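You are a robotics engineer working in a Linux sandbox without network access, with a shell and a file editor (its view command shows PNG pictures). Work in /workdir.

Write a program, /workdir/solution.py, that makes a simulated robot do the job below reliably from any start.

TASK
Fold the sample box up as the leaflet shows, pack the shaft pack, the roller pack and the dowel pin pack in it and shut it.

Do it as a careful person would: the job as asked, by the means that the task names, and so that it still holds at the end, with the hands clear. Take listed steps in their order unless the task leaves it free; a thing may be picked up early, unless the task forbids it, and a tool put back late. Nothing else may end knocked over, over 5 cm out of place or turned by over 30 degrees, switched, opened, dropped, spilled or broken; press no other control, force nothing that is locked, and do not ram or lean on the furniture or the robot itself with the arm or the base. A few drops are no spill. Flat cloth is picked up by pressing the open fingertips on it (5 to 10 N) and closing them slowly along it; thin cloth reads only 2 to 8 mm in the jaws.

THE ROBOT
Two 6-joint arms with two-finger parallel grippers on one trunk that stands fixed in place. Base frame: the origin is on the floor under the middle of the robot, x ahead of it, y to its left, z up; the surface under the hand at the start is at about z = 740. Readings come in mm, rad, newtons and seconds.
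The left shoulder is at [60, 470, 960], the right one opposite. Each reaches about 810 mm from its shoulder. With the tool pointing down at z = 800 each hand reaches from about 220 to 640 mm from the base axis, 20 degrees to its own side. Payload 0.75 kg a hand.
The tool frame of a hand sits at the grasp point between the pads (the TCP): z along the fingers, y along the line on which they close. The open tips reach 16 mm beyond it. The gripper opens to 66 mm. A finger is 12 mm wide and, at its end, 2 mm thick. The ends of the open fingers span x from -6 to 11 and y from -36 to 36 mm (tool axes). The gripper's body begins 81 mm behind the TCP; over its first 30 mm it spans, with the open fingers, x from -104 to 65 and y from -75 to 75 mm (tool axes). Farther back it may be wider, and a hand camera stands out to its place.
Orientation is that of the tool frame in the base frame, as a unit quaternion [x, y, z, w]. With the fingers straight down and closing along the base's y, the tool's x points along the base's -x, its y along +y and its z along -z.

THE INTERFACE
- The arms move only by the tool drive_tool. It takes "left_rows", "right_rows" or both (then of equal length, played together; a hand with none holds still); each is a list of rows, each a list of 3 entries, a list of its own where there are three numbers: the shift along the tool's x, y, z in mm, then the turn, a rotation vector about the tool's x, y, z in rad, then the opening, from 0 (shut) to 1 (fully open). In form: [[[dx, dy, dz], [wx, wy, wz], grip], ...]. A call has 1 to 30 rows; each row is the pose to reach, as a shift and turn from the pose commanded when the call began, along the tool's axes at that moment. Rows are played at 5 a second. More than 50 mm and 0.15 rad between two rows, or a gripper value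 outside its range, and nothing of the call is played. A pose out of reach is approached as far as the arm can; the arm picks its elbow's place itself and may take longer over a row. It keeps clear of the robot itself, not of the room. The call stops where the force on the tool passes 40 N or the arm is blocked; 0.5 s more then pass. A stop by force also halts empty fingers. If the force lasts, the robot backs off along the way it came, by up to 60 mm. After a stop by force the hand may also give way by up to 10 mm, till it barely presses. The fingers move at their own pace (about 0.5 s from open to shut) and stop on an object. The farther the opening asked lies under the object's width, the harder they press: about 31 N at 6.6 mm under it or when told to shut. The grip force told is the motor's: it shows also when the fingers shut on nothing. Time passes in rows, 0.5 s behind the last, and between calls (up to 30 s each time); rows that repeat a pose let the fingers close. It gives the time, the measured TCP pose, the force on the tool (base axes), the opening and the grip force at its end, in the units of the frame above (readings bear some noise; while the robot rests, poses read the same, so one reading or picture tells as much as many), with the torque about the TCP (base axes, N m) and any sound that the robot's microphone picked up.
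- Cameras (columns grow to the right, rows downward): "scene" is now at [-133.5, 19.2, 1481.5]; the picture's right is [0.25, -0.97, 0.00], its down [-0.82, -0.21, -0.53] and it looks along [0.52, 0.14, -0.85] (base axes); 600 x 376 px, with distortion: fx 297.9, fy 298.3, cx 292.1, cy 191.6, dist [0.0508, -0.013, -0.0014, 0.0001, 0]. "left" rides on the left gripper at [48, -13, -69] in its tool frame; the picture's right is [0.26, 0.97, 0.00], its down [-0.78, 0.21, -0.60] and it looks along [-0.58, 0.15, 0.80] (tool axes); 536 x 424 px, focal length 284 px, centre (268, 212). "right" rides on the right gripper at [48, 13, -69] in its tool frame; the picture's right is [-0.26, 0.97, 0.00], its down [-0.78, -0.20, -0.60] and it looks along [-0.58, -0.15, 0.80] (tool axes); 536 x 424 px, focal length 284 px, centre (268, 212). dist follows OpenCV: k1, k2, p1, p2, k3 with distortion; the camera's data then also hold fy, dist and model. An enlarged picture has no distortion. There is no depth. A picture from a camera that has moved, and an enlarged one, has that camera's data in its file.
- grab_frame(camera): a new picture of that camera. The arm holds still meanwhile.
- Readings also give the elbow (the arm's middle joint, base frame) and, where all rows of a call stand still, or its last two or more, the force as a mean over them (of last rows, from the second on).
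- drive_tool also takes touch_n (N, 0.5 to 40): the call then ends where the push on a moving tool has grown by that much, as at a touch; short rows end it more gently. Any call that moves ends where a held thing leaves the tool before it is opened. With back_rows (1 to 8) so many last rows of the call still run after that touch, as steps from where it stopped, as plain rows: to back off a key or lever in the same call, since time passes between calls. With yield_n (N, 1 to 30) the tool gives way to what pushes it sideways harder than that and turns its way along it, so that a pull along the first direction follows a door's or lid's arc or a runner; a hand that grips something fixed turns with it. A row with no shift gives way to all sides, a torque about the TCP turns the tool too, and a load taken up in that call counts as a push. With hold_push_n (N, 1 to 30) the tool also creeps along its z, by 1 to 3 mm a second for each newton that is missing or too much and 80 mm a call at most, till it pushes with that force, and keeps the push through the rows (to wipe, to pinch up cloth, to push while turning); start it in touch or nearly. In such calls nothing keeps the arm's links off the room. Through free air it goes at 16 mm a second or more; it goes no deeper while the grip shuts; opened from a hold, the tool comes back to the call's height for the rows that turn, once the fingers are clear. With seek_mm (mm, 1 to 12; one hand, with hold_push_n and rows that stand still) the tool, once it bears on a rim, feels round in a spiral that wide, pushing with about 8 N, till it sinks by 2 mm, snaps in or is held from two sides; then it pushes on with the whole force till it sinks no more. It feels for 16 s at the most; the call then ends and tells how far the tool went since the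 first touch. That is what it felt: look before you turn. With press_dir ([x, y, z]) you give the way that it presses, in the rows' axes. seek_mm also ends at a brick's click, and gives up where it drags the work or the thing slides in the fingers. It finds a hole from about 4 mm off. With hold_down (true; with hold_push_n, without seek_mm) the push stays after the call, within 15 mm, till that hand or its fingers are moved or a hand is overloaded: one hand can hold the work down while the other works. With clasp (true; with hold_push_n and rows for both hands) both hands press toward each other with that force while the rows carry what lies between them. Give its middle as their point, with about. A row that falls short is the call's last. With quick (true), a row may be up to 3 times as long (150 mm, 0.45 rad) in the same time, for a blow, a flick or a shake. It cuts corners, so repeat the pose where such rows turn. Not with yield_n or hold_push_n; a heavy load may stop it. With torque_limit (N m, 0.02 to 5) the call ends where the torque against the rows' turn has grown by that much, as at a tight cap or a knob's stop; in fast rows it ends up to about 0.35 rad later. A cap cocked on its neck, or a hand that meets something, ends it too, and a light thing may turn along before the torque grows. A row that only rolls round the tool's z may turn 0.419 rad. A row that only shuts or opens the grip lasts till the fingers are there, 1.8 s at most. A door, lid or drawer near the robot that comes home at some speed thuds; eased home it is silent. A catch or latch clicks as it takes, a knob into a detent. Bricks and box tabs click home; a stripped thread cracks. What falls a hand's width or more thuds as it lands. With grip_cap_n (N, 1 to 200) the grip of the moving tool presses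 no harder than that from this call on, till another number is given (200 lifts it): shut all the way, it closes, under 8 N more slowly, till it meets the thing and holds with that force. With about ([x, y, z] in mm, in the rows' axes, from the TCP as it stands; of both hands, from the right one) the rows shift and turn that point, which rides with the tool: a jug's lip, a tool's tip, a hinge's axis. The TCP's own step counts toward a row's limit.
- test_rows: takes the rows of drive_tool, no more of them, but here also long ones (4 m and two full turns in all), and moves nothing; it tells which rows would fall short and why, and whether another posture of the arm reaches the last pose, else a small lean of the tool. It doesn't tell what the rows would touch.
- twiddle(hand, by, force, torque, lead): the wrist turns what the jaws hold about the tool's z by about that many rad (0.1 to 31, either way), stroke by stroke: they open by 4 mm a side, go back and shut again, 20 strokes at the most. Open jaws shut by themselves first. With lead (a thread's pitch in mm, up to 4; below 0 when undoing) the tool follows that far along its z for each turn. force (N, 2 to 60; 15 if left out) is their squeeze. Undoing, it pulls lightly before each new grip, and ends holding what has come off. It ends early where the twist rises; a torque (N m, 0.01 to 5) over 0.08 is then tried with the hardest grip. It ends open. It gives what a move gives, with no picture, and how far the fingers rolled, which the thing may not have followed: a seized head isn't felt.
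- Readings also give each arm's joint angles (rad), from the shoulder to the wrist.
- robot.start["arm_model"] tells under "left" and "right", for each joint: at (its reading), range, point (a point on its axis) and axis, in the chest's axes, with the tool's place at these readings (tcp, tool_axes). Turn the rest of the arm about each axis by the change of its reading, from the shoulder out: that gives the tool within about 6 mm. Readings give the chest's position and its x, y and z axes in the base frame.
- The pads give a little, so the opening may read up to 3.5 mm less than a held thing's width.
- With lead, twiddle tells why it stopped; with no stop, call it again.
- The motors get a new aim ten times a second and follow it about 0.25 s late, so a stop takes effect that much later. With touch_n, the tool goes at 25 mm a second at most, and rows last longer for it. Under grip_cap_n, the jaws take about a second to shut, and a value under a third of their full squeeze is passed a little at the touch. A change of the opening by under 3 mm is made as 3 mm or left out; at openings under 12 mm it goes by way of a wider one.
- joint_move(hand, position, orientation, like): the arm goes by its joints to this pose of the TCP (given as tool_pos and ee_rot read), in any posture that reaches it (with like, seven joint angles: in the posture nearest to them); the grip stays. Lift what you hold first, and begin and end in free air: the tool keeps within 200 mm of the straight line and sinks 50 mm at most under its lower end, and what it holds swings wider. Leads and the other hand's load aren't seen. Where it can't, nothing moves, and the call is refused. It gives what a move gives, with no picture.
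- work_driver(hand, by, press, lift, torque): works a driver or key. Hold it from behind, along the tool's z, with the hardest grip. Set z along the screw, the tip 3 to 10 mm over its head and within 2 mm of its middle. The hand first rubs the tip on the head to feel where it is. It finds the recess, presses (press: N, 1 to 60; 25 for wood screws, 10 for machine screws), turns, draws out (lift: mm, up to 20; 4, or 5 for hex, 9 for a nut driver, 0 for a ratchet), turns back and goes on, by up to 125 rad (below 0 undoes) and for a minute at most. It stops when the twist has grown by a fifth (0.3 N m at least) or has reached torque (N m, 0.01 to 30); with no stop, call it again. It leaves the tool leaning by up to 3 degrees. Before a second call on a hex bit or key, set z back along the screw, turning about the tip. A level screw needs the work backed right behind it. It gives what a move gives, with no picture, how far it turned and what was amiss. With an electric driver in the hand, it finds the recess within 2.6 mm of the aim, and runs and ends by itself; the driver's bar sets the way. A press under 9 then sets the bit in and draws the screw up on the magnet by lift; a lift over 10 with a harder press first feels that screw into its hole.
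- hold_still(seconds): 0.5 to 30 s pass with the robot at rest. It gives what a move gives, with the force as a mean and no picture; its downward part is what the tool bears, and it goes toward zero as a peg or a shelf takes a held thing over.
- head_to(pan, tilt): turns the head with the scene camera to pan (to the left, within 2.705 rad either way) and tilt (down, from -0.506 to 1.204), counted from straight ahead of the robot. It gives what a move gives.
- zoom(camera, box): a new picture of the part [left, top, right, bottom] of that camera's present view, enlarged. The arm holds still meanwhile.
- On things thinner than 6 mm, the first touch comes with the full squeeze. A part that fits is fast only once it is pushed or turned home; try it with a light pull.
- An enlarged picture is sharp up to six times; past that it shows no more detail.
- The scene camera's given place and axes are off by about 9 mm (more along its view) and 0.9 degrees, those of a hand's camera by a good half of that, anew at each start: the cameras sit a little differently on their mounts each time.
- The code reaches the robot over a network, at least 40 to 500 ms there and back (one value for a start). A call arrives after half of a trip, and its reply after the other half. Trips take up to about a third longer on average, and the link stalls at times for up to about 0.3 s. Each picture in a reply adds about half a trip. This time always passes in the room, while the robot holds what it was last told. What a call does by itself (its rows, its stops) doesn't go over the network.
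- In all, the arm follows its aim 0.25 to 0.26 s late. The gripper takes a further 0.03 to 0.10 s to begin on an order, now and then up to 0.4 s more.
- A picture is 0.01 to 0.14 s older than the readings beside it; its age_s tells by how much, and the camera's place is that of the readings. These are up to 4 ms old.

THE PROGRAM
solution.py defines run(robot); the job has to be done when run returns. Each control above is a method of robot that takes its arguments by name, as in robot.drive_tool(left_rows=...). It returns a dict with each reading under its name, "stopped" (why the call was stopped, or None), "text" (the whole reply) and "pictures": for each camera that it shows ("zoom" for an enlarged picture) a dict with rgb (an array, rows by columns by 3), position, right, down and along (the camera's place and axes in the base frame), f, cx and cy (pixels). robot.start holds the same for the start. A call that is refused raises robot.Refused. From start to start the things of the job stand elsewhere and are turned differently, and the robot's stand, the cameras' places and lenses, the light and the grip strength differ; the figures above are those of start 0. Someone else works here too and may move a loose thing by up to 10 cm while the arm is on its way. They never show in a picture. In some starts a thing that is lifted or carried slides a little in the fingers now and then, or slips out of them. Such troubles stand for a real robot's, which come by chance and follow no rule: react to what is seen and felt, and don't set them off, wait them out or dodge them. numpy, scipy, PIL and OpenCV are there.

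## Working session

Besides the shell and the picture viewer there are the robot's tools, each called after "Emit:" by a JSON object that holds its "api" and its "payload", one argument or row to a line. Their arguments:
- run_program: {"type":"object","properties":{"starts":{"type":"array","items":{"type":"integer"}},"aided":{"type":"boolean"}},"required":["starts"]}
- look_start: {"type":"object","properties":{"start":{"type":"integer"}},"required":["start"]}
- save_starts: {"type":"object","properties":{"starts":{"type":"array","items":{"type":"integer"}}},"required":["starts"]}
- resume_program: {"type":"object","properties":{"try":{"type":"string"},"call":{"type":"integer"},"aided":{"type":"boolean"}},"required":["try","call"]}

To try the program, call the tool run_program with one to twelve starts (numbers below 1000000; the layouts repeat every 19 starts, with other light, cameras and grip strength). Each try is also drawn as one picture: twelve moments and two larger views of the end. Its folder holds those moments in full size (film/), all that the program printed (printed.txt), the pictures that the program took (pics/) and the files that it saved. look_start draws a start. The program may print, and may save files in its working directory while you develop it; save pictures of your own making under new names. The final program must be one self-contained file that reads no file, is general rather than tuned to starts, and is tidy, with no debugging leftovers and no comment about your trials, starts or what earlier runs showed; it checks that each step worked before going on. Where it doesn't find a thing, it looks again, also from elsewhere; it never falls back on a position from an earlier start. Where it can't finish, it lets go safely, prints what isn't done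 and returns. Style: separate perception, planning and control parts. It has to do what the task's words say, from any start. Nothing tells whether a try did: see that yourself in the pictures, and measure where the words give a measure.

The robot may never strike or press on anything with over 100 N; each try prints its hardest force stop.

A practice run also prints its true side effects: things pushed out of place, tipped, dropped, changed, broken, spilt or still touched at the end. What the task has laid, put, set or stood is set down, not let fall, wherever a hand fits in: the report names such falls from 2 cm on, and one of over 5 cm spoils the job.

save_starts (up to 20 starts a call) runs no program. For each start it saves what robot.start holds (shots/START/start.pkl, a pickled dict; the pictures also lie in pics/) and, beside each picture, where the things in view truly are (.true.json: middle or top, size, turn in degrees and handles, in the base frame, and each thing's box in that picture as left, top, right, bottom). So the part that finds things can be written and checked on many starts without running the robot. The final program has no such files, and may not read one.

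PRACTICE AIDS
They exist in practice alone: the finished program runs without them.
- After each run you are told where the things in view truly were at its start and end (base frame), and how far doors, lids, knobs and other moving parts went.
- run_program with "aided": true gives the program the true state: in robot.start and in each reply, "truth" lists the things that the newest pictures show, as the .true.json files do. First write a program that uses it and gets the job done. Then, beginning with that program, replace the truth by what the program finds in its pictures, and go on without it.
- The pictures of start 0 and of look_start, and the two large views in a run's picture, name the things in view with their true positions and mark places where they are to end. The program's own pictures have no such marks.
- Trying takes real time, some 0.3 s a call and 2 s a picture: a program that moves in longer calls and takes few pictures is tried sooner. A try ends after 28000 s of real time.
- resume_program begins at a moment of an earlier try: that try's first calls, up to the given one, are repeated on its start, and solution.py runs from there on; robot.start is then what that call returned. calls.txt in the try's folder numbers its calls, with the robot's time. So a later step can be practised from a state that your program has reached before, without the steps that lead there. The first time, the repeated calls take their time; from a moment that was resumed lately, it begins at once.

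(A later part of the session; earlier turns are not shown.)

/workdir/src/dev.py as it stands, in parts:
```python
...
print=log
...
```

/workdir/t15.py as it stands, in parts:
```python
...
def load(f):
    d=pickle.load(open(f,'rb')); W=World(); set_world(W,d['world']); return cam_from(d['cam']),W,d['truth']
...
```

```bash
cd /workdir && cat src/plan.py
```

```text
def view_pose(hand, target, R, height):
    """Tool pose with these axes whose camera looks at the target from this height above it."""
    look = R @ np.array([-0.58, -0.15 * SIDE[hand], 0.8])
    return tool_at(target - look * height / max(-look[2], 0.3), R, (48, 13 * SIDE[hand], -69))


def pressing(point, R):
    """Tool pose whose fingertips stand on a point with their lowest corners."""
    return tool_at(np.add(point, UP * (6 * abs(R[2, 0]) + abs(R[2, 1]))), R)


def raised(T, mm):
    return shift(0, 0, mm) @ T


def backed(T, mm):
    return T @ shift(0, 0, -mm)


def crease_frame(panel, along):
    """Frame on a crease of the flat blank, this far from its middle: x toward the free edge, z up."""
    p = PANELS[panel]
    out = np.cross(UP, p.axis)
    out = out * np.sign(out[:2] @ (p.outline.mean(0) - p.crease[:2]))
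    return pose(np.column_stack([out, np.cross(UP, out), UP]), p.crease + np.abs(np.cross(UP, out)) * along)


def reach_of(panel):
    """Distance from a panel's crease to its free edge."""
    return float(apply(inv(crease_frame(panel, 0)), np.pad(PANELS[panel].outline, ((0, 0), (0, 1))))[:, 0].max())


def spoke(degrees):
    """Direction of a panel folded by this angle, in its crease frame."""
    return np.array([math.cos(math.radians(degrees)), 0.0, math.sin(math.radians(degrees))])


class Fork:
    """The open hand astride a crease: the inner finger toward the base, the outer one toward the free edge."""

    def __init__(self, box, panel, along, azimuth, tilt=0.0):
        frame = crease_frame(panel, along)
        self.frame, self.R, self.length = box @ frame, frame[:3, :3].T @ aim(azimuth, tilt), reach_of(panel)
        self.panel, self.side = panel, np.sign(self.R[0, 1])

    def finger(self, which, width=OPEN):
        """Tool point of the inner (-1) or the outer (1) fingertip."""
        return np.array([6 * np.sign(round(-self.R[2, 0], 2)), which * self.side * width / 2, TIP])

    def pose(self, which, point, tilt=0.0, width=OPEN):
        """Tool pose with that fingertip at a point of the crease frame, turned about the crease by tilt."""
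        return self.frame @ tool_at(point, rot(-Y_AXIS * math.radians(tilt)) @ self.R, self.finger(which, width))

    def direction(self, vector):
        return self.frame[:3, :3] @ vector


def under(length, angle):
    """The point of a panel's outer face at this distance from its crease."""
    return length * spoke(angle) - CARD / 2 * spoke(angle + 90)


# How each panel is lifted and pushed over: the fork's place along the crease, its azimuth and its tilt.
LIFTS = {"sideR": (35, -90, 0), "sideL": (35, -90, 0), "inner": (0, 0, 0), "flap": (0, 0, 0), "wingR": (235, -90, 6), "wingL": (235, -90, 6)}
PUSHES = {"sideR": (55, -90, 18), "sideL": (55, -90, 18), "flap": (0, 0, 0), "wingR": (230, -90, 12), "wingL": (230, -90, 12)}
LIFT_PRESS, LIFT_PUSH, ROLL_AT = 26.0, 5.0, 30.0


def worker(panel):
    """The right hand works at the front of the box, the left one everywhere else."""
    return "right" if panel in ("front", "inner", "earFL", "earFR") else "left"


def lift_anchor(fork):
    """Where the inner fingertip stands. By the inner wall it pins the narrow wall top, so that only the wall's own crease gives."""
    return np.array([-2.5 if fork.panel == "inner" else max(fork.length + 3.5 - OPEN, -15), 0, CARD / 2])


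def lift_step(fork, anchor, tilt, width):
    """The hand presses on the inner fingertip and inward, so that this one doesn't slide when the outer one squeezes the edge."""
    return Step(fork.pose(-1, anchor, tilt, width), width - 14, fork.direction((-LIFT_PUSH, 0, -LIFT_PRESS)), fork.finger(-1, width))


def lift_path(fork, anchor, depth=CARD):
    """Turns the hand about the inner fingertip while the outer one, starting this much lower, carries the free edge up."""
    path = []
    spans = np.array([under(fork.length, a) for a in np.arange(-5, 130, 0.25)]) - anchor * (1, 0, 1)
    dip = math.degrees(depth / (anchor[0] - fork.length))
    for tilt in (dip, *np.linspace(dip, 36, 6)):
        width = spans[np.argmin(np.abs(spans @ spoke(tilt + 90) + 2))] @ spoke(tilt)
        path.append(lift_step(fork, anchor + UP * 2 * spoke(tilt)[2], tilt, width))
    return path


def peak_for(rest):
    """How far a crease has to be bent so that it springs back to this angle."""
    return (rest + 19) / 0.69


def rest_after(peak):
    return 0.69 * peak - 19


def push_point(length, angle, depth=12.0):
    """Where an upright fingertip has to be for a panel to lean on it at this angle."""
    if angle >= 90:
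        return under(length - depth, angle)
    edge = under(length, angle)
    height = max(edge[2] - depth, 3.0)
    return np.array([edge[0] - 0.1 * (edge[2] - height), 0, height])


def push_over_path(fork, start, end):
    """The outer finger follows the free edge round the crease, and a little inside it. A side's ears make the last of its way hard."""
    path = [Step(fork.pose(1, push_point(fork.length, start) + 6 * X_AXIS), OPEN)]
    for a in np.linspace(start, end, int((end - start) / 9) + 2):
        push = np.interp(a, (132, 155), (1.5, 10.0 if "side" in fork.panel else 1.5)) * spoke(np.clip(a, 90, 150) + 90)
        path.append(Step(fork.pose(1, push_point(fork.length, a)), force=fork.direction(push), at=fork.finger(1)))
    return path


EAR_TURN = ((43, 36, 66), (24, 45, 66), (2, 47, 66), (-16, 45, 66), (-32, 36, 66), (-43, 22, 66), (-48, 6, 66), (-48, -6, 66))
EAR_SWEEP = ((-8, 56, 30), (-22, 38, 36), (-32, 20, 46), (-38, 2, 52), (-39, -14, 52), (-37, -25, 48))


def pushing(fork, finger, stations, force):
    """A path through stations (point, tilt, opening) on which that fingertip pushes ahead."""
    points = [s[0] for s in stations]
    pushes = [np.zeros(3)] + [force * unit(b - a) for a, b in zip(points, points[1:])]
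    return [Step(fork.pose(finger, p, t, w), w, fork.direction(f), fork.finger(finger, w)) for (p, t, w), f in zip(stations, pushes)]


def ear_paths(box, ear, side_angle):
    """The outer fingertip turns an ear in, the inner one sweeps it on, and both pinch it against its side wall."""
    fork = Fork(box, PANELS[ear].parent, 0, 90 * SIDE[worker(ear)], 26)
    way = np.sign(fork.frame[:3, 1] @ box[:3, 1]) * (1 if "B" in ear else -1)

    def round_hinge(hinge, finger, stations):
        return pushing(fork, finger, [(hinge + (out, way * (78.5 + beyond), 0), 0, width) for out, beyond, width in stations], 1.0)

    sweep = round_hinge(51 * spoke(side_angle) - 20 * UP, -1, EAR_SWEEP)
    anchor = np.append(4.0, apply(inv(fork.frame) @ sweep[-1].pose, (0, 0, TIP))[1:])
    pinch = [Step(fork.pose(1, anchor, 0, w), w, np.zeros(3)) for w in np.linspace(OPEN, 16.5, 7)]
    return round_hinge(np.array([2.0, 0, 8]), 1, EAR_TURN), sweep, pinch


def on_inner_wall(front, top, inner, distance):
    """A point on the inner wall's outer face for these three crease angles, in the front crease's frame."""
    return WALL * spoke(front) + 7 * spoke(front + top) + under(distance, front + top + inner)


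def curl_path(fork):
    """The lower finger wedges under the inner wall's edge and takes the front wall part of the way up."""
    points = [np.array([118.0, 0, 0.5]), np.array([96.0, 0, 1.0])] + [under(85, a) for a in (12, 28, 42, 56, 64)]
    return pushing(fork, 1, [(p, -35, OPEN) for p in points], 0.8)


def knee_path(fork, front):
    """Folds the inner wall back onto the front wall. The shut fingers' overhanging face keeps the front wall down."""
    stations = []
    for angles, tilt in (((front, 0, 10), -8), ((front * 0.7, 6, 30), -4), ((front * 0.3, 10, 55), 0), ((0, 12, 85), 0), ((0, 12, 115), 0),
                         ((0, 12, 145), 0), ((0, 24, 157), 0)):
        face = max(sum(angles), 115 + tilt)
        stations.append((on_inner_wall(*angles, 50.5) - 16 * spoke(face) + 2 * spoke(face - 90), tilt, 3.0))
    return pushing(fork, -1, [(stations[0][0] + 12 * X_AXIS, -8, 3.0)] + stations, 1.0)


def roll_path(fork, front):
    """The outer finger wedges the front wall up from this angle and holds it there while the inner one rolls the inner wall down."""
    if front < 28:
        stations = [(np.array([72.0, 0, 0.5]), -42, OPEN), (np.array([50.0, 0, 1.5]), -42, OPEN)]
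    else:
        stations = [(under(r, front - 12), -45, OPEN) for r in (72, 47)]
    raising = ((22, 47, -44), (45, 48, -48), (65, 49, -48), (80, 47, -45), (88, 43, -42))
    stations += [(under(r, a), tilt, OPEN) for a, r, tilt in raising if a > front - 8]
    for top, inner, tilt in ((10, 85, -36), (25, 95, -27), (38, 102, -17), (52, 108, -8), (60, 110, -3)):
        point = on_inner_wall(89, top, inner, 39)
        width = (CARD / 2 - point[0]) / spoke(tilt)[0]
        stations.append((point + width * spoke(tilt), tilt, width))
    return pushing(fork, 1, stations, 0.8)


def seat_pose(box, v):
    """The shut fingers' edge on the front wall's top, leaning out of the way of the hand that holds the wall."""
    return box @ pressing((-72, v, 59), rot(-Y_AXIS * math.radians(28)) @ aim(-90, 6))


def back_path(fork):
    """The lower finger wedges under the flap and carries the lid up till the back wall stands."""
    points = [np.array([262.0, 0, 0.5]), np.array([236.0, 0, 1.0])] + [under(r, a) for r, a in ((218, 5), (203, 14), (195, 26))]
    points += [under(192, a) for a in np.linspace(38, 90, 5)]
    return pushing(fork, 1, [(p, -42, OPEN) for p in points], 0.5)


LID = 153.0
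BEHIND, BEFORE = 1, -1


class Section:
    """The hand working in an upright plane along the box's v axis, one finger above the other."""

    def __init__(self, box, end):
        self.box, self.end = box, end

    def pose(self, which, point, tilt, width):
        """Tool pose with the upper (1) or lower (-1) fingertip at (v, z), leaning in from its end of the box by tilt."""
        R = rot(-X_AXIS * self.end * math.radians(tilt)) @ aim(0, 0)
        return self.box @ tool_at((0, *point), R, self.finger(which, width))

    def finger(self, which, width):
        return np.array([0.0, -which * self.end * width / 2, TIP])

    def step(self, which, point, tilt, width, force=(0, 0)):
        return Step(self.pose(which, point, tilt, width), width, self.box[:3, :3] @ (0, *force), self.finger(which, width))


def on_lid(ajar, along, below):
    """(v, z) of a point of the lid, with the back wall upright and the lid this many degrees open."""
    c, s = math.cos(math.radians(ajar)), math.sin(math.radians(ajar))
    return np.array([HALF_V - along * c - below * s, WALL + CARD / 2 + along * s - below * c])


def swing_path(section):
    """The shut fingers lift the lid by its far end, then slide down it and spread till the lower one holds the back wall."""
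    def behind(radius, angle):
        return under(radius, angle)[::2] + (HALF_V, CARD / 2)

    path = [section.step(1, (HALF_V + 235, 22), 52, 0), section.step(1, (HALF_V + 192, 22), 52, 0)]
    path += [section.step(1, behind(r, a), tilt, 0) for r, a, tilt in ((188, 18, 54), (186, 34, 58), (184, 50, 62), (178, 65, 66), (160, 78, 70), (130, 85, 72))]
    return path + [section.step(-1, (HALF_V + 14, 48), 72, 55), section.step(-1, (HALF_V + 1.5, 42), 72, OPEN, (-3, 0))]


def lean_path(section, force):
    """The hand turns about the fingertip on the back wall, so that the upper one leans the lid over."""
    return [section.step(-1, (HALF_V + 1.5, 42), tilt, OPEN, (-force, 0)) for tilt in (64, 56, 49, 43)]


TUCK = ((34, -82, 122), (29, -81, 111), (28, -70, 103), (27, -60, 97), (27, -53, 94), (20, -55, 77), (14, -58, 63), (9, -61, 62))


def lid_touch(ajar):
    return on_lid(ajar, LID - 40, -CARD / 2)


def tuck_path(section):
    """The upper fingertip brings the lid down while the lower one keeps the flap bent well inside the front wall."""
    path = []
    for k, (ajar, *lower) in enumerate(TUCK):
        span = lid_touch(ajar) - lower
        path.append(section.step(-1, lower, math.degrees(math.atan2(span[1], span[0])), min(np.linalg.norm(span), OPEN), (float(k > 2), 0)))
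    return path


# Tool poses in the box frame.
HOLDS = {"base front": ("right", pressing((0, -60, CARD), aim(90, 40))), "base back": ("left", pressing((0, 52, CARD), aim(-90, 38))),
         "tray": ("right", pressing((0, -25, CARD), aim(90, 13))), "back wall": ("right", pressing((0, 102, CARD), aim(90, 39)))}
FRONT_GRIP = tool_at((0, -78, 28), aim(0, 0))
TOP_PRESS = pressing((0, -77.5, 57), aim(90, 0))
LID_PRESS = pressing((0, -50, 53), aim(90, 0))

# Where the packs go: u, v and turn in the box frame.
BERTHS = {"shaft pack": (0, 46, 0), "roller pack": (-35, -14, 90), "dowel pin pack": (30, -14, 90)}


def berth(box, name):
    u, v, yaw = BERTHS[name]
    return box @ pose(rot(UP * math.radians(yaw)), (u, v, CARD))


def stage_poses():
    """For each stage of the work, the poses that the hands must be able to take: (hand, pose in the box frame, under load)."""
    box = np.eye(4)

    def along(hand, path, every):
        return [(hand, step.pose, False) for step in path[:-1:every] + path[-1:]]

    def lifting(panel):
        fork = Fork(box, panel, *LIFTS[panel])
        return [(worker(panel), T, True) for T in (fork.pose(-1, lift_anchor(fork), -1), lift_path(fork, lift_anchor(fork))[-1].pose)]

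    def bending(panel, hold):
        return lifting(panel) + along("left", push_over_path(Fork(box, panel, *PUSHES[panel]), 15, 160), 9) + [(*HOLDS[hold], True)]

    def ears(names, hold):
        return [p for ear in names for path in ear_paths(box, ear, 88) for p in along(worker(ear), path, 4)] + [(*HOLDS[hold], True)]

    front, behind = Fork(box, "front", 0, 0), Section(box, BEHIND)
    rolling = curl_path(front) + knee_path(front, 27) + roll_path(Fork(box, "front", ROLL_AT, 0), 10)
    return {"sideR": bending("sideR", "base front"), "sideL": bending("sideL", "base front"),
            "back ears": ears(("earBL", "earBR"), "base front"), "front ears": ears(("earFL", "earFR"), "base back"),
            "front": lifting("inner") + along("right", rolling, 3) + [("left", seat_pose(box, -78), True), (*HOLDS["base back"], True)],
            "back": lifting("flap") + along("left", back_path(Fork(box, "back", 0, 0)), 3) + [(*HOLDS["tray"], True)],
            "wingR": bending("wingR", "back wall"), "wingL": bending("wingL", "back wall"), "flap": bending("flap", "back wall"),
            "packs": [("right", berth(box, name) @ tool_at(10 * UP, aim(0, 0)), True) for name in PACKS],
            "lid": along("left", swing_path(behind) + lean_path(behind, 0), 3) + along("right", tuck_path(Section(box, BEFORE)), 3)}
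```

```bash
cd /workdir && cat src/room.py; cat src/dev.py
```

```text
def surface(corners, count):
    """Points all over a six-sided body, its corners in the order that cuboid gives."""
    t = np.linspace(0, 1, count)
    grid = np.array([(a, b, c) for a in t for b in t for c in t if {a, b, c} & {0, 1}])
    weights = np.prod(np.where(cuboid(0, 1, 0, 1, 0, 1) > 0, grid[:, None], 1 - grid[:, None]), axis=2)
    return weights @ corners


def finger_points(opening):
    corners = np.vstack([finger_corners(side, opening)[:12] for side in (1, -1)]).reshape(2, 3, 4, 3)
    return np.vstack([(1 - t) * corners[:, k] + t * corners[:, k + 1] for k in (0, 1) for t in np.linspace(0, 1, 8)]).reshape(-1, 3)


BODY_POINTS = np.vstack([surface(body, 3) for body in HAND_BODY])
BODY_SKIN = np.vstack([surface(body, 8) for body in HAND_BODY])
OPEN_FINGERS = finger_points(OPEN)


def grasps(pack):
    """Ways to take a pack across its width, the plainest first: the tool's pose in its frame before and after the jaws have squared it."""
    ways = itertools.product(range(-48, 49, 8), (0, 10, -10, 20, -20), (0, 12, -12, 24, -24))
    for lean, cross, skew in sorted(ways, key=lambda way: np.abs(way) @ (1, 2.5, 1.5)):
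        yield [tool_at(UP * (0.38 * pack.size[2] + abs(cross) / 4), rot(X_AXIS * math.radians(cross)) @ aim(a, lean)) for a in (skew, 0)]


def footprint(pack, spare=0):
    """A pack's outline with room for the fingers, as OpenCV's turned rectangle."""
    return tuple(pack.pose[:2, 3]), (pack.size[0] + 6 + spare, pack.size[1] + 22 + spare), yaw_of(pack.pose)


class Room:
    """Chooses poses that the arms can take and that keep clear of the trunk, the table, the leaflet and the packs."""

    def __init__(self, world):
        self.world, self.stages = world, stage_poses()

    def off_leaflet(self, points):
        """Distance of the nearest point from the leaflet, which leans back from its foot."""
        if self.world.leaflet is None:
            return np.inf
        a, b = self.world.leaflet
        along = unit(b - a)
        spots = points[:, :2] - (a + b) / 2
        ahead = spots @ (along[::-1] * [1, -1]) + 0.6 * (points[:, 2] - TABLE)
        return float(np.maximum(ahead, np.abs(spots @ along) - np.linalg.norm(b - a) / 2 - 15).min())

    def slack(self, hand, T, loaded=False):
        """About how many mm a pose lies inside all limits; negative beyond one."""
        reach = (572 if loaded else 590) - stretch_of(hand, T)
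        q = joints_for(hand, T)
        if q is None:
            return min(reach, -30.0)
        q = q - self.world.joint_error(hand, q)
        joints = 200 * min((q - LIMITS[:, 0]).min(), (LIMITS[:, 1] - q).min()) - (14 if loaded else 6)
        body, as_read = apply(T, BODY_POINTS), apply(forward(hand, q)[0], BODY_POINTS)
        trunk = min(body[:, 0].min() - 150, np.maximum(as_read[:, 0] - (192 if loaded else 182), as_read[:, 2] - 880).min())
        wrist = 200 * min(2.6 - abs(q[5]), q[4] - 0.25)
        leaflet = self.off_leaflet(np.vstack([body, apply(T, [(0, y, TIP) for y in (-38, 38)])])) - 8
        return min(reach, joints, wrist, trunk, leaflet)

    def first(self, hand, poses, enough=5.0):
        """The first of these poses that the hand can take with ease, else the best of them."""
        return max(poses, key=lambda T: min(self.slack(hand, T), enough))

    def view(self, hand, target, R, height):
        """A pose from which the hand's camera sees the target; the tool leans and rises as far as it has to."""
        axis = np.cross(unit((target - SHOULDER[hand]) * (1, 1, 0)), UP)
        leans = [rot(axis * math.radians(a)) for a in (0, 10, -10, 20, -20, 30, -30, 40)]
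        return self.first(hand, [view_pose(hand, target, lean @ R, height + more) for lean in leans for more in (0, 40)])

    def survey_view(self, hand, swing, tilt, roll, stretch):
        """A view of the blank with the wrist about this far out. The swing counts from the arm's own direction."""
        poses = []
        for u, v in itertools.product((-40, 40), (-110, -30, 50, 130)):
            target = self.world.at(u, v)
            R = aim(bearing(target - SHOULDER[hand]) - SIDE[hand] * swing, tilt, -SIDE[hand] * roll)
            poses.append(self.view(hand, target, R, 205))
        return self.first(hand, sorted(poses, key=lambda T: abs(stretch_of(hand, T) - stretch)), 50)

    def pack_view(self, pack, lengthwise):
        """A view of a pack between the right hand's fingers, along its length or straight out from the shoulder."""
        middle = pack.pose[:3, 3]
        radial = bearing(middle - SHOULDER["right"])
        return self.view("right", middle, aim(radial + lengthwise * ((yaw_of(pack.pose) - radial + 90) % 180 - 90), -14), 220)

    def lookouts(self, hand):
        """Poses from which the hand's camera sees its own half of the table."""
        targets = [np.array([x, -SIDE[hand] * y, TABLE]) for y in (300, 80) for x in (250, 480)]
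        return [self.view(hand, target, aim(bearing(target - SHOULDER[hand]), -14), 270) for target in targets]

    def way_round(self, hand, start, end):
        """Poses from one to the other at an even height, on which the wrist turns the way that its joints allow."""
        first, last = joints_for(hand, start), joints_for(hand, end)
        if first is None or last is None:
            raise Stopped(f"the {hand} hand can't reach that far")
        return [pose(forward(hand, first + (last - first) * t)[0][:3, :3], blend(start, end, t)[:3, 3]) for t in np.linspace(0, 1, 7)[1:]]

    def lane(self):
        """The packs wait to the right of this y."""
        return max(-260.0, self.world.table_end + 58)

    def ease(self, box, stages):
        """The least slack in these stages of the work with the box at this pose."""
        card = np.vstack([apply(box @ frame, PANELS[name].corners) for name, frame in fold(self.world.angles()).items()])
        poses = [(hand, box @ T, loaded) for stage in stages for hand, T, loaded in self.stages[stage]]
        fingers = np.vstack([apply(T, OPEN_FINGERS) for _, T, _ in poses])
        packs = [1.5 * pack.distance(fingers).min() - 6 for pack in self.world.packs.values() if pack.pose[1, 3] < self.lane() + 8]
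        return min(card[:, 1].min() - self.lane() - 10, self.off_leaflet(card) - 8, *packs, *(self.slack(*p) for p in poses))

    def stand(self, stages):
        """Where the box should lie for the first of these stages and as many of the next as can be had there; also gives those."""
        best, served = None, stages[:1]
        for count in range(1, len(stages) + 1):
            def cost(p):
                box = on_table(*p)
                mm, angle = gap(box, self.world.box())
                return 0.01 * (mm + 150 * angle) - min(self.ease(box, stages[:count]), 16)

            start = np.array([380.0, 0.0, 0.0]) if best is None else best
            simplex = np.vstack([start, start + np.diag([25.0, 40.0, 6.0])])
            found = minimize(cost, start, method="Nelder-Mead", options=dict(initial_simplex=simplex, xatol=1.0, fatol=0.2)).x
            if best is not None and self.ease(on_table(*found), stages[:count]) < 8:
                break
            best, served = found, stages[:count]
        return on_table(*best), served

    def drag_grips(self, start, goal):
        """Where the hands press on the blank (box frame) to drag it; the right one is left out where it can't follow."""
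        def best(hand, grips):
            top = (-np.inf, None)
            for G in grips:
                merit = min(self.slack(hand, start @ G), self.slack(hand, goal @ G), 5)
                if merit > top[0]:
                    points = apply(G, np.vstack([OPEN_FINGERS, BODY_SKIN]))
                    top = max(top, (min(merit, card_distance(points[points[:, 2] > 20], self.world.angles()) - 10), G), key=lambda t: t[0])
            return top

        flat = self.world.angle("front") < 5 and self.world.angle("inner") < 20
        front, rear, tilts = (-140, 190, (22, 32, 42)) if flat else (30, 262, (10, 20))
        slack, right = best("right", [pressing((u, front, CARD), aim(azimuth, tilt)) for tilt in tilts for azimuth in (90, 65, 40) for u in (0, 35, -35)])
        spots = itertools.product([rear] if slack >= 0 else [60, 112], (0, 15, 30), (0, 25, -25, 50, -50))
        _, left = best("left", [pressing((u, v, CARD), aim(-90, tilt)) for v, tilt, u in spots])
        return dict(left=left, right=right) if slack >= 0 else dict(left=left)

    def clearance(self, T, opening, name):
        """How far the hand stays from the table, the card and the packs other than the named one."""
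        W, points = self.world, apply(T, np.vstack([finger_points(opening), BODY_SKIN]))
        packs = [pack.distance(points).min() - 3 for other, pack in W.packs.items() if other != name]
        return min([points[:, 2].min() - TABLE, card_distance(apply(inv(W.box()), points), W.angles())] + packs)

    def draw_in(self, name, take):
        """The least slide toward the shoulder after which a pack can be lifted; None where something is in the way."""
        W, pack = self.world, self.world.packs[name]
        if can_lift("right", take):
            return np.zeros(3)
        inward = bearing(SHOULDER["right"] - take[:3, 3])
        held = np.vstack([surface(pack.corners(), 8), apply(take, finger_points(pack.size[1]))])
        for slide in (mm * heading(inward + off) for mm in range(15, 166, 15) for off in (0, 25, -25, 50, -50)):
            if can_lift("right", shift(slide) @ take) and take[1, 3] + slide[1] > W.table_end + 22:
                swept = np.vstack([held + t * slide for t in (0.25, 0.5, 0.75, 1)])
                gaps = [other.distance(swept).min() for other in W.packs.values() if other is not pack]
                if min(card_distance(apply(inv(W.box()), swept), W.angles()), *gaps) > 3:
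                    return slide
        return None

    def transfer(self, name, goal, lifted):
        """How to move a pack: the tool poses for taking it, for lifting it and for setting it down, and the opening to come down with; or None."""
        def handiest(poses):
            return self.first("right", sorted(poses, key=lambda T: T[:3, 0] @ (T[:3, 3] - SHOULDER["right"])), 12)

        pack, best = self.world.packs[name], (-np.inf, None)
        for G, squared in grasps(pack):
            take = handiest(pack.pose @ G @ turn(UP, flip) for flip in (0, 180))
            puts = [goal @ turn(UP, flip) @ squared @ inv(pack.pose @ G) @ take for flip in (0, 180)]
            put = handiest(puts) if lifted else min(puts, key=lambda T: gap(T, take)[1])
            slack = min(self.slack("right", take) - 6, self.slack("right", put))
            if slack < max(best[0], -5):
                continue
            slack = min(slack, self.clearance(put, pack.size[1] + 8, name))
            slide = self.draw_in(name, take) if lifted else np.zeros(3)
            if slide is None:
                slack, slide = min(slack, -4), np.zeros(3)
            for opening in np.minimum(pack.size[1] + np.array([42, 24, 14]), OPEN):
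                way = (take, shift(slide) @ take, put, opening)
                best = max(best, (min(slack, self.clearance(take, opening, name) - 2), way), key=lambda b: b[0])
                if best[0] >= 0:
                    return way
        return best[1] if best[0] > -5 else None

    def shove(self, name):
        """For a pack that can't be taken where it lies: a hand, and the ends of a stroke that pushes it toward the right arm's best place."""
        pack = self.world.packs[name]
        middle = pack.pose[:3, 3]
        way = unit((np.array([400.0, -230.0, 0.0]) - middle) * (1, 1, 0))
        for hand, tilt in itertools.product(HANDS[::-1], (0, 15, -15, 30, -30, 42, -42, 52, 60)):
            R = aim(bearing(middle - SHOULDER[hand]) if tilt >= 0 else 0, tilt)
            starts = (pressing(middle - mm * way + 7 * UP, R) for mm in range(15, 300, 4))
            start = next(T for T in starts if pack.distance(apply(T, finger_points(0))).min() > 7)
            end = shift(70 * way) @ start
            if min(self.slack(hand, start), self.slack(hand, end), self.clearance(start, 0, name)) >= 0:
                return hand, start, end
        raise Stopped(f"the {name} can't be reached")

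    def waits_well(self, pack):
        """Whether a pack lies in the lane, where upright fingers can take it."""
        upright = [pack.pose @ tool_at(10 * UP, aim(azimuth, 0)) for azimuth in (0, 180)]
        return pack.corners()[:, 1].max() < self.lane() + 8 and max(self.slack("right", T, True) for T in upright) >= 0

    def spots(self, pack):
        """Places in the lane for a pack, the nearest first."""
        spots = []
        for yaw, (depth, breadth) in ((0, pack.size[:2]), (90, pack.size[1::-1])):
            for y in np.arange(self.lane() - breadth / 2 - 2, self.world.table_end + max(24, 0.4 * breadth), -25)[:4]:
                spots += [Pack(on_table(x, y, yaw), pack.size) for x in np.arange(max(240 + depth / 2, 280), 548, 12)]
        return sorted(filter(self.waits_well, spots), key=lambda spot: gap(spot.pose, pack.pose)[0])

    def next_to_park(self):
        """The pack to move into the lane next and its place there, such that the others will find room too; None when all wait well."""
        packs = self.world.packs
        near_first = sorted(packs, key=lambda name: np.linalg.norm(packs[name].pose[:3, 3] - SHOULDER["right"]))
        astray = [name for name in near_first if not self.waits_well(packs[name])]
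        if not astray:
            return None
        spots = {name: self.spots(pack) for name, pack in packs.items()}

        def arrange(lying, names):
            if not names:
                return []
            for spot in spots[names[0]]:
                if not any(cv2.rotatedRectangleIntersection(footprint(spot, 16), footprint(p))[0] for n, p in lying.items() if n != names[0]):
                    rest = arrange({**lying, names[0]: spot}, names[1:])
                    if rest is not None:
                        return [(names[0], spot.pose)] + rest
            return None

        for names in (astray, *itertools.permutations(near_first)):
            moves = arrange(packs, names)
            if moves:
                return moves[0]
        raise Stopped("there is no room to put the packs aside")

import pickle, time, builtins, base64, zlib, traceback, sys, os
_f=open('log.txt','w')
def log(*a,**k): builtins.print(*a,**k,file=_f,flush=True)
np.set_printoptions(suppress=True,linewidth=200,precision=1)
TN={'left side':'sideL','right side':'sideR','left front ear':'earFL','right front ear':'earFR','left back ear':'earBL','right back ear':'earBR','front wall':'front','wall top':'top','inner wall':'inner','back wall':'back','lid':'lid','lid flap':'flap','left lid wing':'wingL','right lid wing':'wingR'}
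class Spy:
    def __init__(s,robot): s.r=robot; s.n=0; s.start=robot.start; s.Refused=robot.Refused; s.truth={}; s.fresh={}; s.t=0; s.note(robot.start)
    def note(s,r):
        s.t=r.get('clock',s.t)
        if r.get('pictures'):
            s.pic=r['pictures']
            if r.get('truth'): s.fresh={t['name'].replace('sample box ',''):t for t in r['truth']}; s.truth.update(s.fresh)
    def __getattr__(s,name):
        def f(**kw):
            try: r=getattr(s.r,name)(**kw)
            except Exception as e: log('   REFUSED',s.n,name,e); raise
            finally: s.n+=1
            s.note(r)
            ex=[(k,v) for k,v in r.items() if not k.startswith(('left_','right_','text','truth','chest','head','pictures','stopped','clock','left joints','right joints','stops so far','taken'))]
            if r.get('stopped'): ex.append(r['stopped'])
            if ex and name not in('zoom','test_rows'): log('   EXTRA',s.n,ex)
            return r
        return f
    def angles(s): return {TN[k]:v['now'] for k,v in s.fresh.items() if k in TN and 'now' in v}
    def tell(s):
        b=s.fresh.get('sample box',{})
        return f"{b.get('centre')} {b.get('yaw')} {b.get('tilt')} "+' '.join(f"{k}={v:.0f}" for k,v in s.angles().items() if abs(v)>0.5)
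def felt(C,h):
    a=C.arms[h]; qc=joints_near(h,a.command,a.q)
    if qc is None: return np.zeros(3)
    tau=(qc+lag(a.q,a.way)-a.q)*STIFFNESS; w=1/np.array([0.12,1.5,1.0,0.4,0.4,0.1])
    return np.linalg.lstsq(levers(h,a.q,a.step.at)*w[:,None],tau*w,rcond=None)[0]
def caller():
    f=sys._getframe(2)
    while f.f_code.co_name in('go','settle','g','play','travel','approach','wedge','press','rise','look','see_box','inspect'): f=f.f_back
    return f'{f.f_code.co_name}:{f.f_lineno}'
def show(C,tag,*hands):
    for h in hands or HANDS:
        a=C.arms[h];T=C.tool(h);Bi=inv(C.world.box());R=Bi[:3,:3]
        log(f"   .{C.robot.n} {tag} {h[0]} tip={apply(Bi@T,[0,0,TIP])} d={R@C.miss(h)} f={R@felt(C,h)} w={a.width} F={np.linalg.norm(a.force):.0f} g={C.reply.get(h+'_grasp_force')}")
def draw_fit(cam,T,angles,name=None,up=1):
    im=cv2.resize(cam.rgb,None,fx=up,fy=up,interpolation=cv2.INTER_CUBIC).copy()
    fr=fold(angles); idx,flat,px,*_=visible_rim(cam,T,fr)
    if len(idx):
        for p in px: cv2.circle(im,tuple(np.round((p+0.5)*up-0.5).astype(int).tolist()),1,(0,255,0),-1)
    cs,_=cv2.findContours(cv2.resize(cam.blocked,None,fx=up,fy=up),cv2.RETR_LIST,cv2.CHAIN_APPROX_SIMPLE); cv2.drawContours(im,cs,-1,(255,0,0),1)
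    if name: cv2.imwrite(name,im[:,:,::-1])
    return im
def world_state(W): return dict(vars(W),x=W.x.copy(),P=W.P.copy(),packs={n:dict(vars(p)) for n,p in W.packs.items()})
def set_world(W,st): vars(W).update(st); W.x=W.x.copy(); W.P=W.P.copy(); W.packs={n:Pack(**p) for n,p in st['packs'].items()}
def cam_state(cam): return {k:v for k,v in vars(cam).items() if k not in('smooth','brown')}
def cam_from(st):
    cam=Camera.__new__(Camera); vars(cam).update(st); cam.smooth=without_cast(cv2.GaussianBlur(cam.rgb.astype(np.float32),(0,0),0.7)); cam.brown=cam.smooth[...,0]-cam.smooth[...,2]; return cam
def wrap(cls,name):
    def deco(new):
        old=getattr(cls,name)
        def g(self,*a,**k): return new(old,self,*a,**k)
        setattr(cls,name,g)
    return deco
def instrument(spy):
    os.makedirs('d',exist_ok=True)
    @wrap(Control,'play')
    def g(old,C,paths,*a,**k):
        tag=caller()
        try: return old(C,paths,*a,**k)
        finally: show(C,tag,*paths)
    @wrap(Eyes,'picture')
    def g(old,E,*a,**k):
        cam=old(E,*a,**k); E.last=cam
        pickle.dump(dict(cam=cam_state(cam),world=world_state(E.world),truth=spy.fresh),open(f'd/{spy.n:04d}.pkl','wb'))
        return cam
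    @wrap(World,'see_box')
    def g(old,W,cam):
        fit=old(W,cam); t=spy.angles(); b=spy.fresh.get('sample box')
        draw_fit(cam,inv(W.box())@W.camera(cam),W.angles(),f'd/fit{spy.n:04d}.jpg')
        err=f"err={np.r_[W.x[:2]-b['centre'][:2],yaw_of(W.box())-b['yaw']]}" if b else ''
        log(f"  #{spy.n} t={spy.t:.0f} {caller()} {cam.hand or 'scene'}",'NOFIT' if fit is None else f"s={fit['score']:.2f} n={fit['count']:.0f} z={fit['surprise']:.0f}",np.r_[W.x[:2],yaw_of(W.box())],err,
            ' '.join(f"{k}={v:.0f}"+(f"~{W.sigma(k):.0f}" if W.sigma(k)>1.5 else '')+(f"/{t[k]:.0f}" if k in t and abs(t[k]-v)>2 else '') for k,v in W.angles().items() if abs(v)>1 or abs(t.get(k,0))>1))
        return fit
    @wrap(Eyes,'see_box')
    def g(old,E,*a,**k):
        r=old(E,*a,**k); W=E.world
        if MEND:
            bad={k:(v,2) for k,v in spy.angles().items() if abs(v-W.angle(k)-(W.angle('base') if k=='back' else 0))>12 and not(k=='back' and W.angle('base')>1)}
            if bad: log('  MENDED',bad); W.expect(**bad)
        return r
    @wrap(World,'guess_ear')
    def g(old,W,cam,ear):
        old(W,cam,ear); log(f'  guess {ear} {W.angle(ear)} /',spy.angles().get(ear))
    @wrap(World,'guess_shape')
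    def g(old,W,cam,shapes):
        a=W.angles(); old(W,cam,shapes)
        if a!=W.angles(): log('  RESHAPED',{k:(round(a[k]),round(v)) for k,v in W.angles().items() if v!=a[k]})
    @wrap(Eyes,'still_there')
    def g(old,E,name):
        r=old(E,name)
        if not r: log('  NOT THERE',name)
        return r
    @wrap(Eyes,'note_pack')
    def g(old,E,cam,name):
        p=old(E,cam,name); t=spy.fresh.get(name)
        log(f"  #{spy.n} {name} {cam.hand or 'scene'}",p and f"{np.r_[p.pose[:3,3],yaw_of(p.pose)]} m={p.match:.2f} seen={p.seen:.2f} h={p.size[2]}",
            (f"err={np.r_[p.pose[:2,3]-t['centre'][:2],(yaw_of(p.pose)-t['yaw']+90)%180-90]} z={t['centre'][2]}" if p else f"TRUE {t['centre']}") if t else '')
        return p
    @wrap(Eyes,'see_room')
    def g(old,E):
        old(E); log('  room',E.world.leaflet if E.world.leaflet is None else E.world.leaflet.ravel(),E.world.table_end)
    @wrap(Room,'stand')
    def g(old,R,stages):
        T,st=old(R,stages); log('  stand',np.r_[T[:2,3],yaw_of(T)],st,round(R.ease(T,st))); return T,st
    for name in ('drag','carry','lift_edge','push_over','fold_ear','curl_front','fold_knee','roll_front','seat_front','press_down','raise_back','take_pack','lower_pack','withdraw','swing_lid','tuck_flap','leave_lid','hold','shove'):
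        def make(name):
            @wrap(Hands,name)
            def g(old,H,*a,**k):
                log(f'> {name}',*[np.r_[x[:3,3],bearing(-x[:,0]),np.degrees(np.arccos(np.clip(-x[2,2] if x[2,2]<0.9 else 1,-1,1)))] if isinstance(x,np.ndarray) else x for x in a],f'#{spy.n} t={spy.t:.0f}')
                r=old(H,*a,**k)
                if name in PEEK: spy.grab_frame(camera='scene'); log('  peek',spy.tell())
                if r is not None: log('  ->',r)
                return r
        make(name)
PEEK=()
MEND=False
print=log
def checkpoint(J,name):
    C=J.control
    st=dict(n=C.robot.n,name=name,world=world_state(J.world),arms={h:dict(vars(a),step=vars(a.step)) for h,a in C.arms.items()},clicks=C.clicks,held=J.hands.held,
            job={k:v for k,v in vars(J).items() if k not in('robot','world','control','room','eyes','hands')},scene=J.eyes.scene and dict(cam_state(J.eyes.scene),rgb=np.zeros((1,1,3),np.uint8),blocked=None))
    pickle.dump(st,open(f'ck_{name}.pkl','wb')); log(f'== checkpoint {name} call {C.robot.n} t={C.robot.t}')
def restore(J,blob):
    st=pickle.loads(zlib.decompress(base64.b64decode(blob))); C=J.control
    set_world(J.world,st['world']); C.robot.n=st['n']; vars(J).update(st['job']); C.clicks=st['clicks']; J.hands.held=st['held']; J.eyes.scene=cam_from(st['scene'])
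    for h,d in st['arms'].items(): vars(C.arms[h]).update(dict(d,step=Step(**d['step'])))
    return st['name']
def run_stages(robot,last=None):
    spy=Spy(robot); instrument(spy); J=Job(spy); done=restore(J,RESUME) if RESUME else None
    try:
        for f in J.steps().values():
            if done:
                if f.__name__==done: done=None
                continue
            J.attempt(f) if hasattr(J,'attempt') else f()
            checkpoint(J,f.__name__)
            if f.__name__==last: break
    except Exception:
        log(traceback.format_exc()); show(J.control,'fail')
    log('END',spy.t,spy.tell())
```

```bash
cd /workdir && ls runs/064_start28 && cat > t26.py <<'EOF'
import glob,pickle,sys,re,os
for d in sorted(sum((glob.glob(f'runs/{r}_start*') for r in sys.argv[1:]),[])):
    log=open(d+'/log.txt').read()
    ev=[(int(m[2]),m[1]) for m in re.finditer(r'^> (carry|press_down|swing_lid|tuck_flap|raise_back|seat_front).*?#(\d+) t=',log,re.M)]
    ev+=[(int(m[1]),'CLICK') for m in re.finditer(r"EXTRA (\d+) \[\('heard', '[^']*click",log)]
    last=None; first=min(n for n,e in ev if e=='CLICK')
    for f in sorted(glob.glob(d+'/d/*.pkl')):
        n=int(os.path.basename(f)[:4])
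        if n<first: continue
        t=pickle.load(open(f,'rb'))['truth']
        a=t.get('wall top',{}).get('now'); 
        if a is None and 'inner wall' in t: a=179.3-t['inner wall']['now']
        if a is not None and (last is None or abs(a-last)>0.45): ev.append((n+0.5,f'{a:.1f}')); last=a
    print(d[5:],' '.join(e.replace('raise_back','rb').replace('swing_lid','sw').replace('tuck_flap','tk').replace('press_down','PRESS') for n,e in sorted(ev) if n>=first))
EOF
python3 t26.py 062 063 064
```

```text
calls.txt
ck_fold_ears.pkl
ck_fold_front.pkl
ck_fold_lid.pkl
ck_look_round.pkl
ck_pack.pkl
ck_park_packs.pkl
ck_raise_back.pkl
ck_raise_sides.pkl
ck_shut.pkl
d
film
film.png
log.txt
pics
printed.txt
solution.py
062_start32 CLICK 77.9 rb carry 75.6 PRESS sw 76.6 tk
062_start43 CLICK 78.7 rb carry 76.0 carry 73.6 PRESS sw 75.0 tk
062_start46 CLICK 78.7 rb carry 76.3 PRESS sw 79.0 tk
062_start47 CLICK 79.2 rb carry 76.5 PRESS sw 82.0 tk
062_start48 CLICK 78.8 rb carry 76.2 PRESS sw 77.3 tk
062_start49 CLICK 77.6 rb carry 75.3 PRESS sw 75.9 tk
062_start50 CLICK 77.6 rb carry 75.5 PRESS sw tk
062_start52 CLICK 78.4 rb carry 76.0 PRESS sw 76.9 tk
062_start53 CLICK 78.9 rb carry 76.6 PRESS sw 78.3 tk
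062_start54 CLICK 77.7 rb carry 75.4 PRESS sw 77.3 tk
062_start55 CLICK 77.6 rb carry 75.1 PRESS sw 79.3 tk
062_start56 CLICK 78.6 rb carry 76.3 PRESS sw 77.1 tk
063_start28 CLICK 77.6 rb carry 75.0 PRESS sw 77.2 tk
063_start32 CLICK 78.9 rb carry 76.8 PRESS sw tk
063_start39 CLICK 78.0 rb carry 75.2 PRESS sw 79.2 tk
063_start43 CLICK 80.2 rb carry 77.9 carry 76.1 PRESS sw 79.0 tk
063_start46 CLICK 77.6 rb carry 75.1 PRESS sw 75.8 tk
063_start54 CLICK 82.7 rb carry 80.0 carry 77.7 PRESS sw 80.0 tk
063_start55 CLICK 78.0 rb carry 75.4 PRESS sw 77.1 tk
063_start56 CLICK 77.6 rb carry 75.5 PRESS sw 77.0 tk
064_start28 CLICK 77.9 rb carry 75.1 PRESS sw tk
064_start32 CLICK 77.6 rb carry 75.1 PRESS sw 78.9 tk
064_start43 CLICK 77.8 rb carry 75.5 carry 73.1 PRESS sw 75.6 tk
064_start54 CLICK 77.6 carry 75.4 rb carry 73.3 PRESS sw 78.6 tk
```

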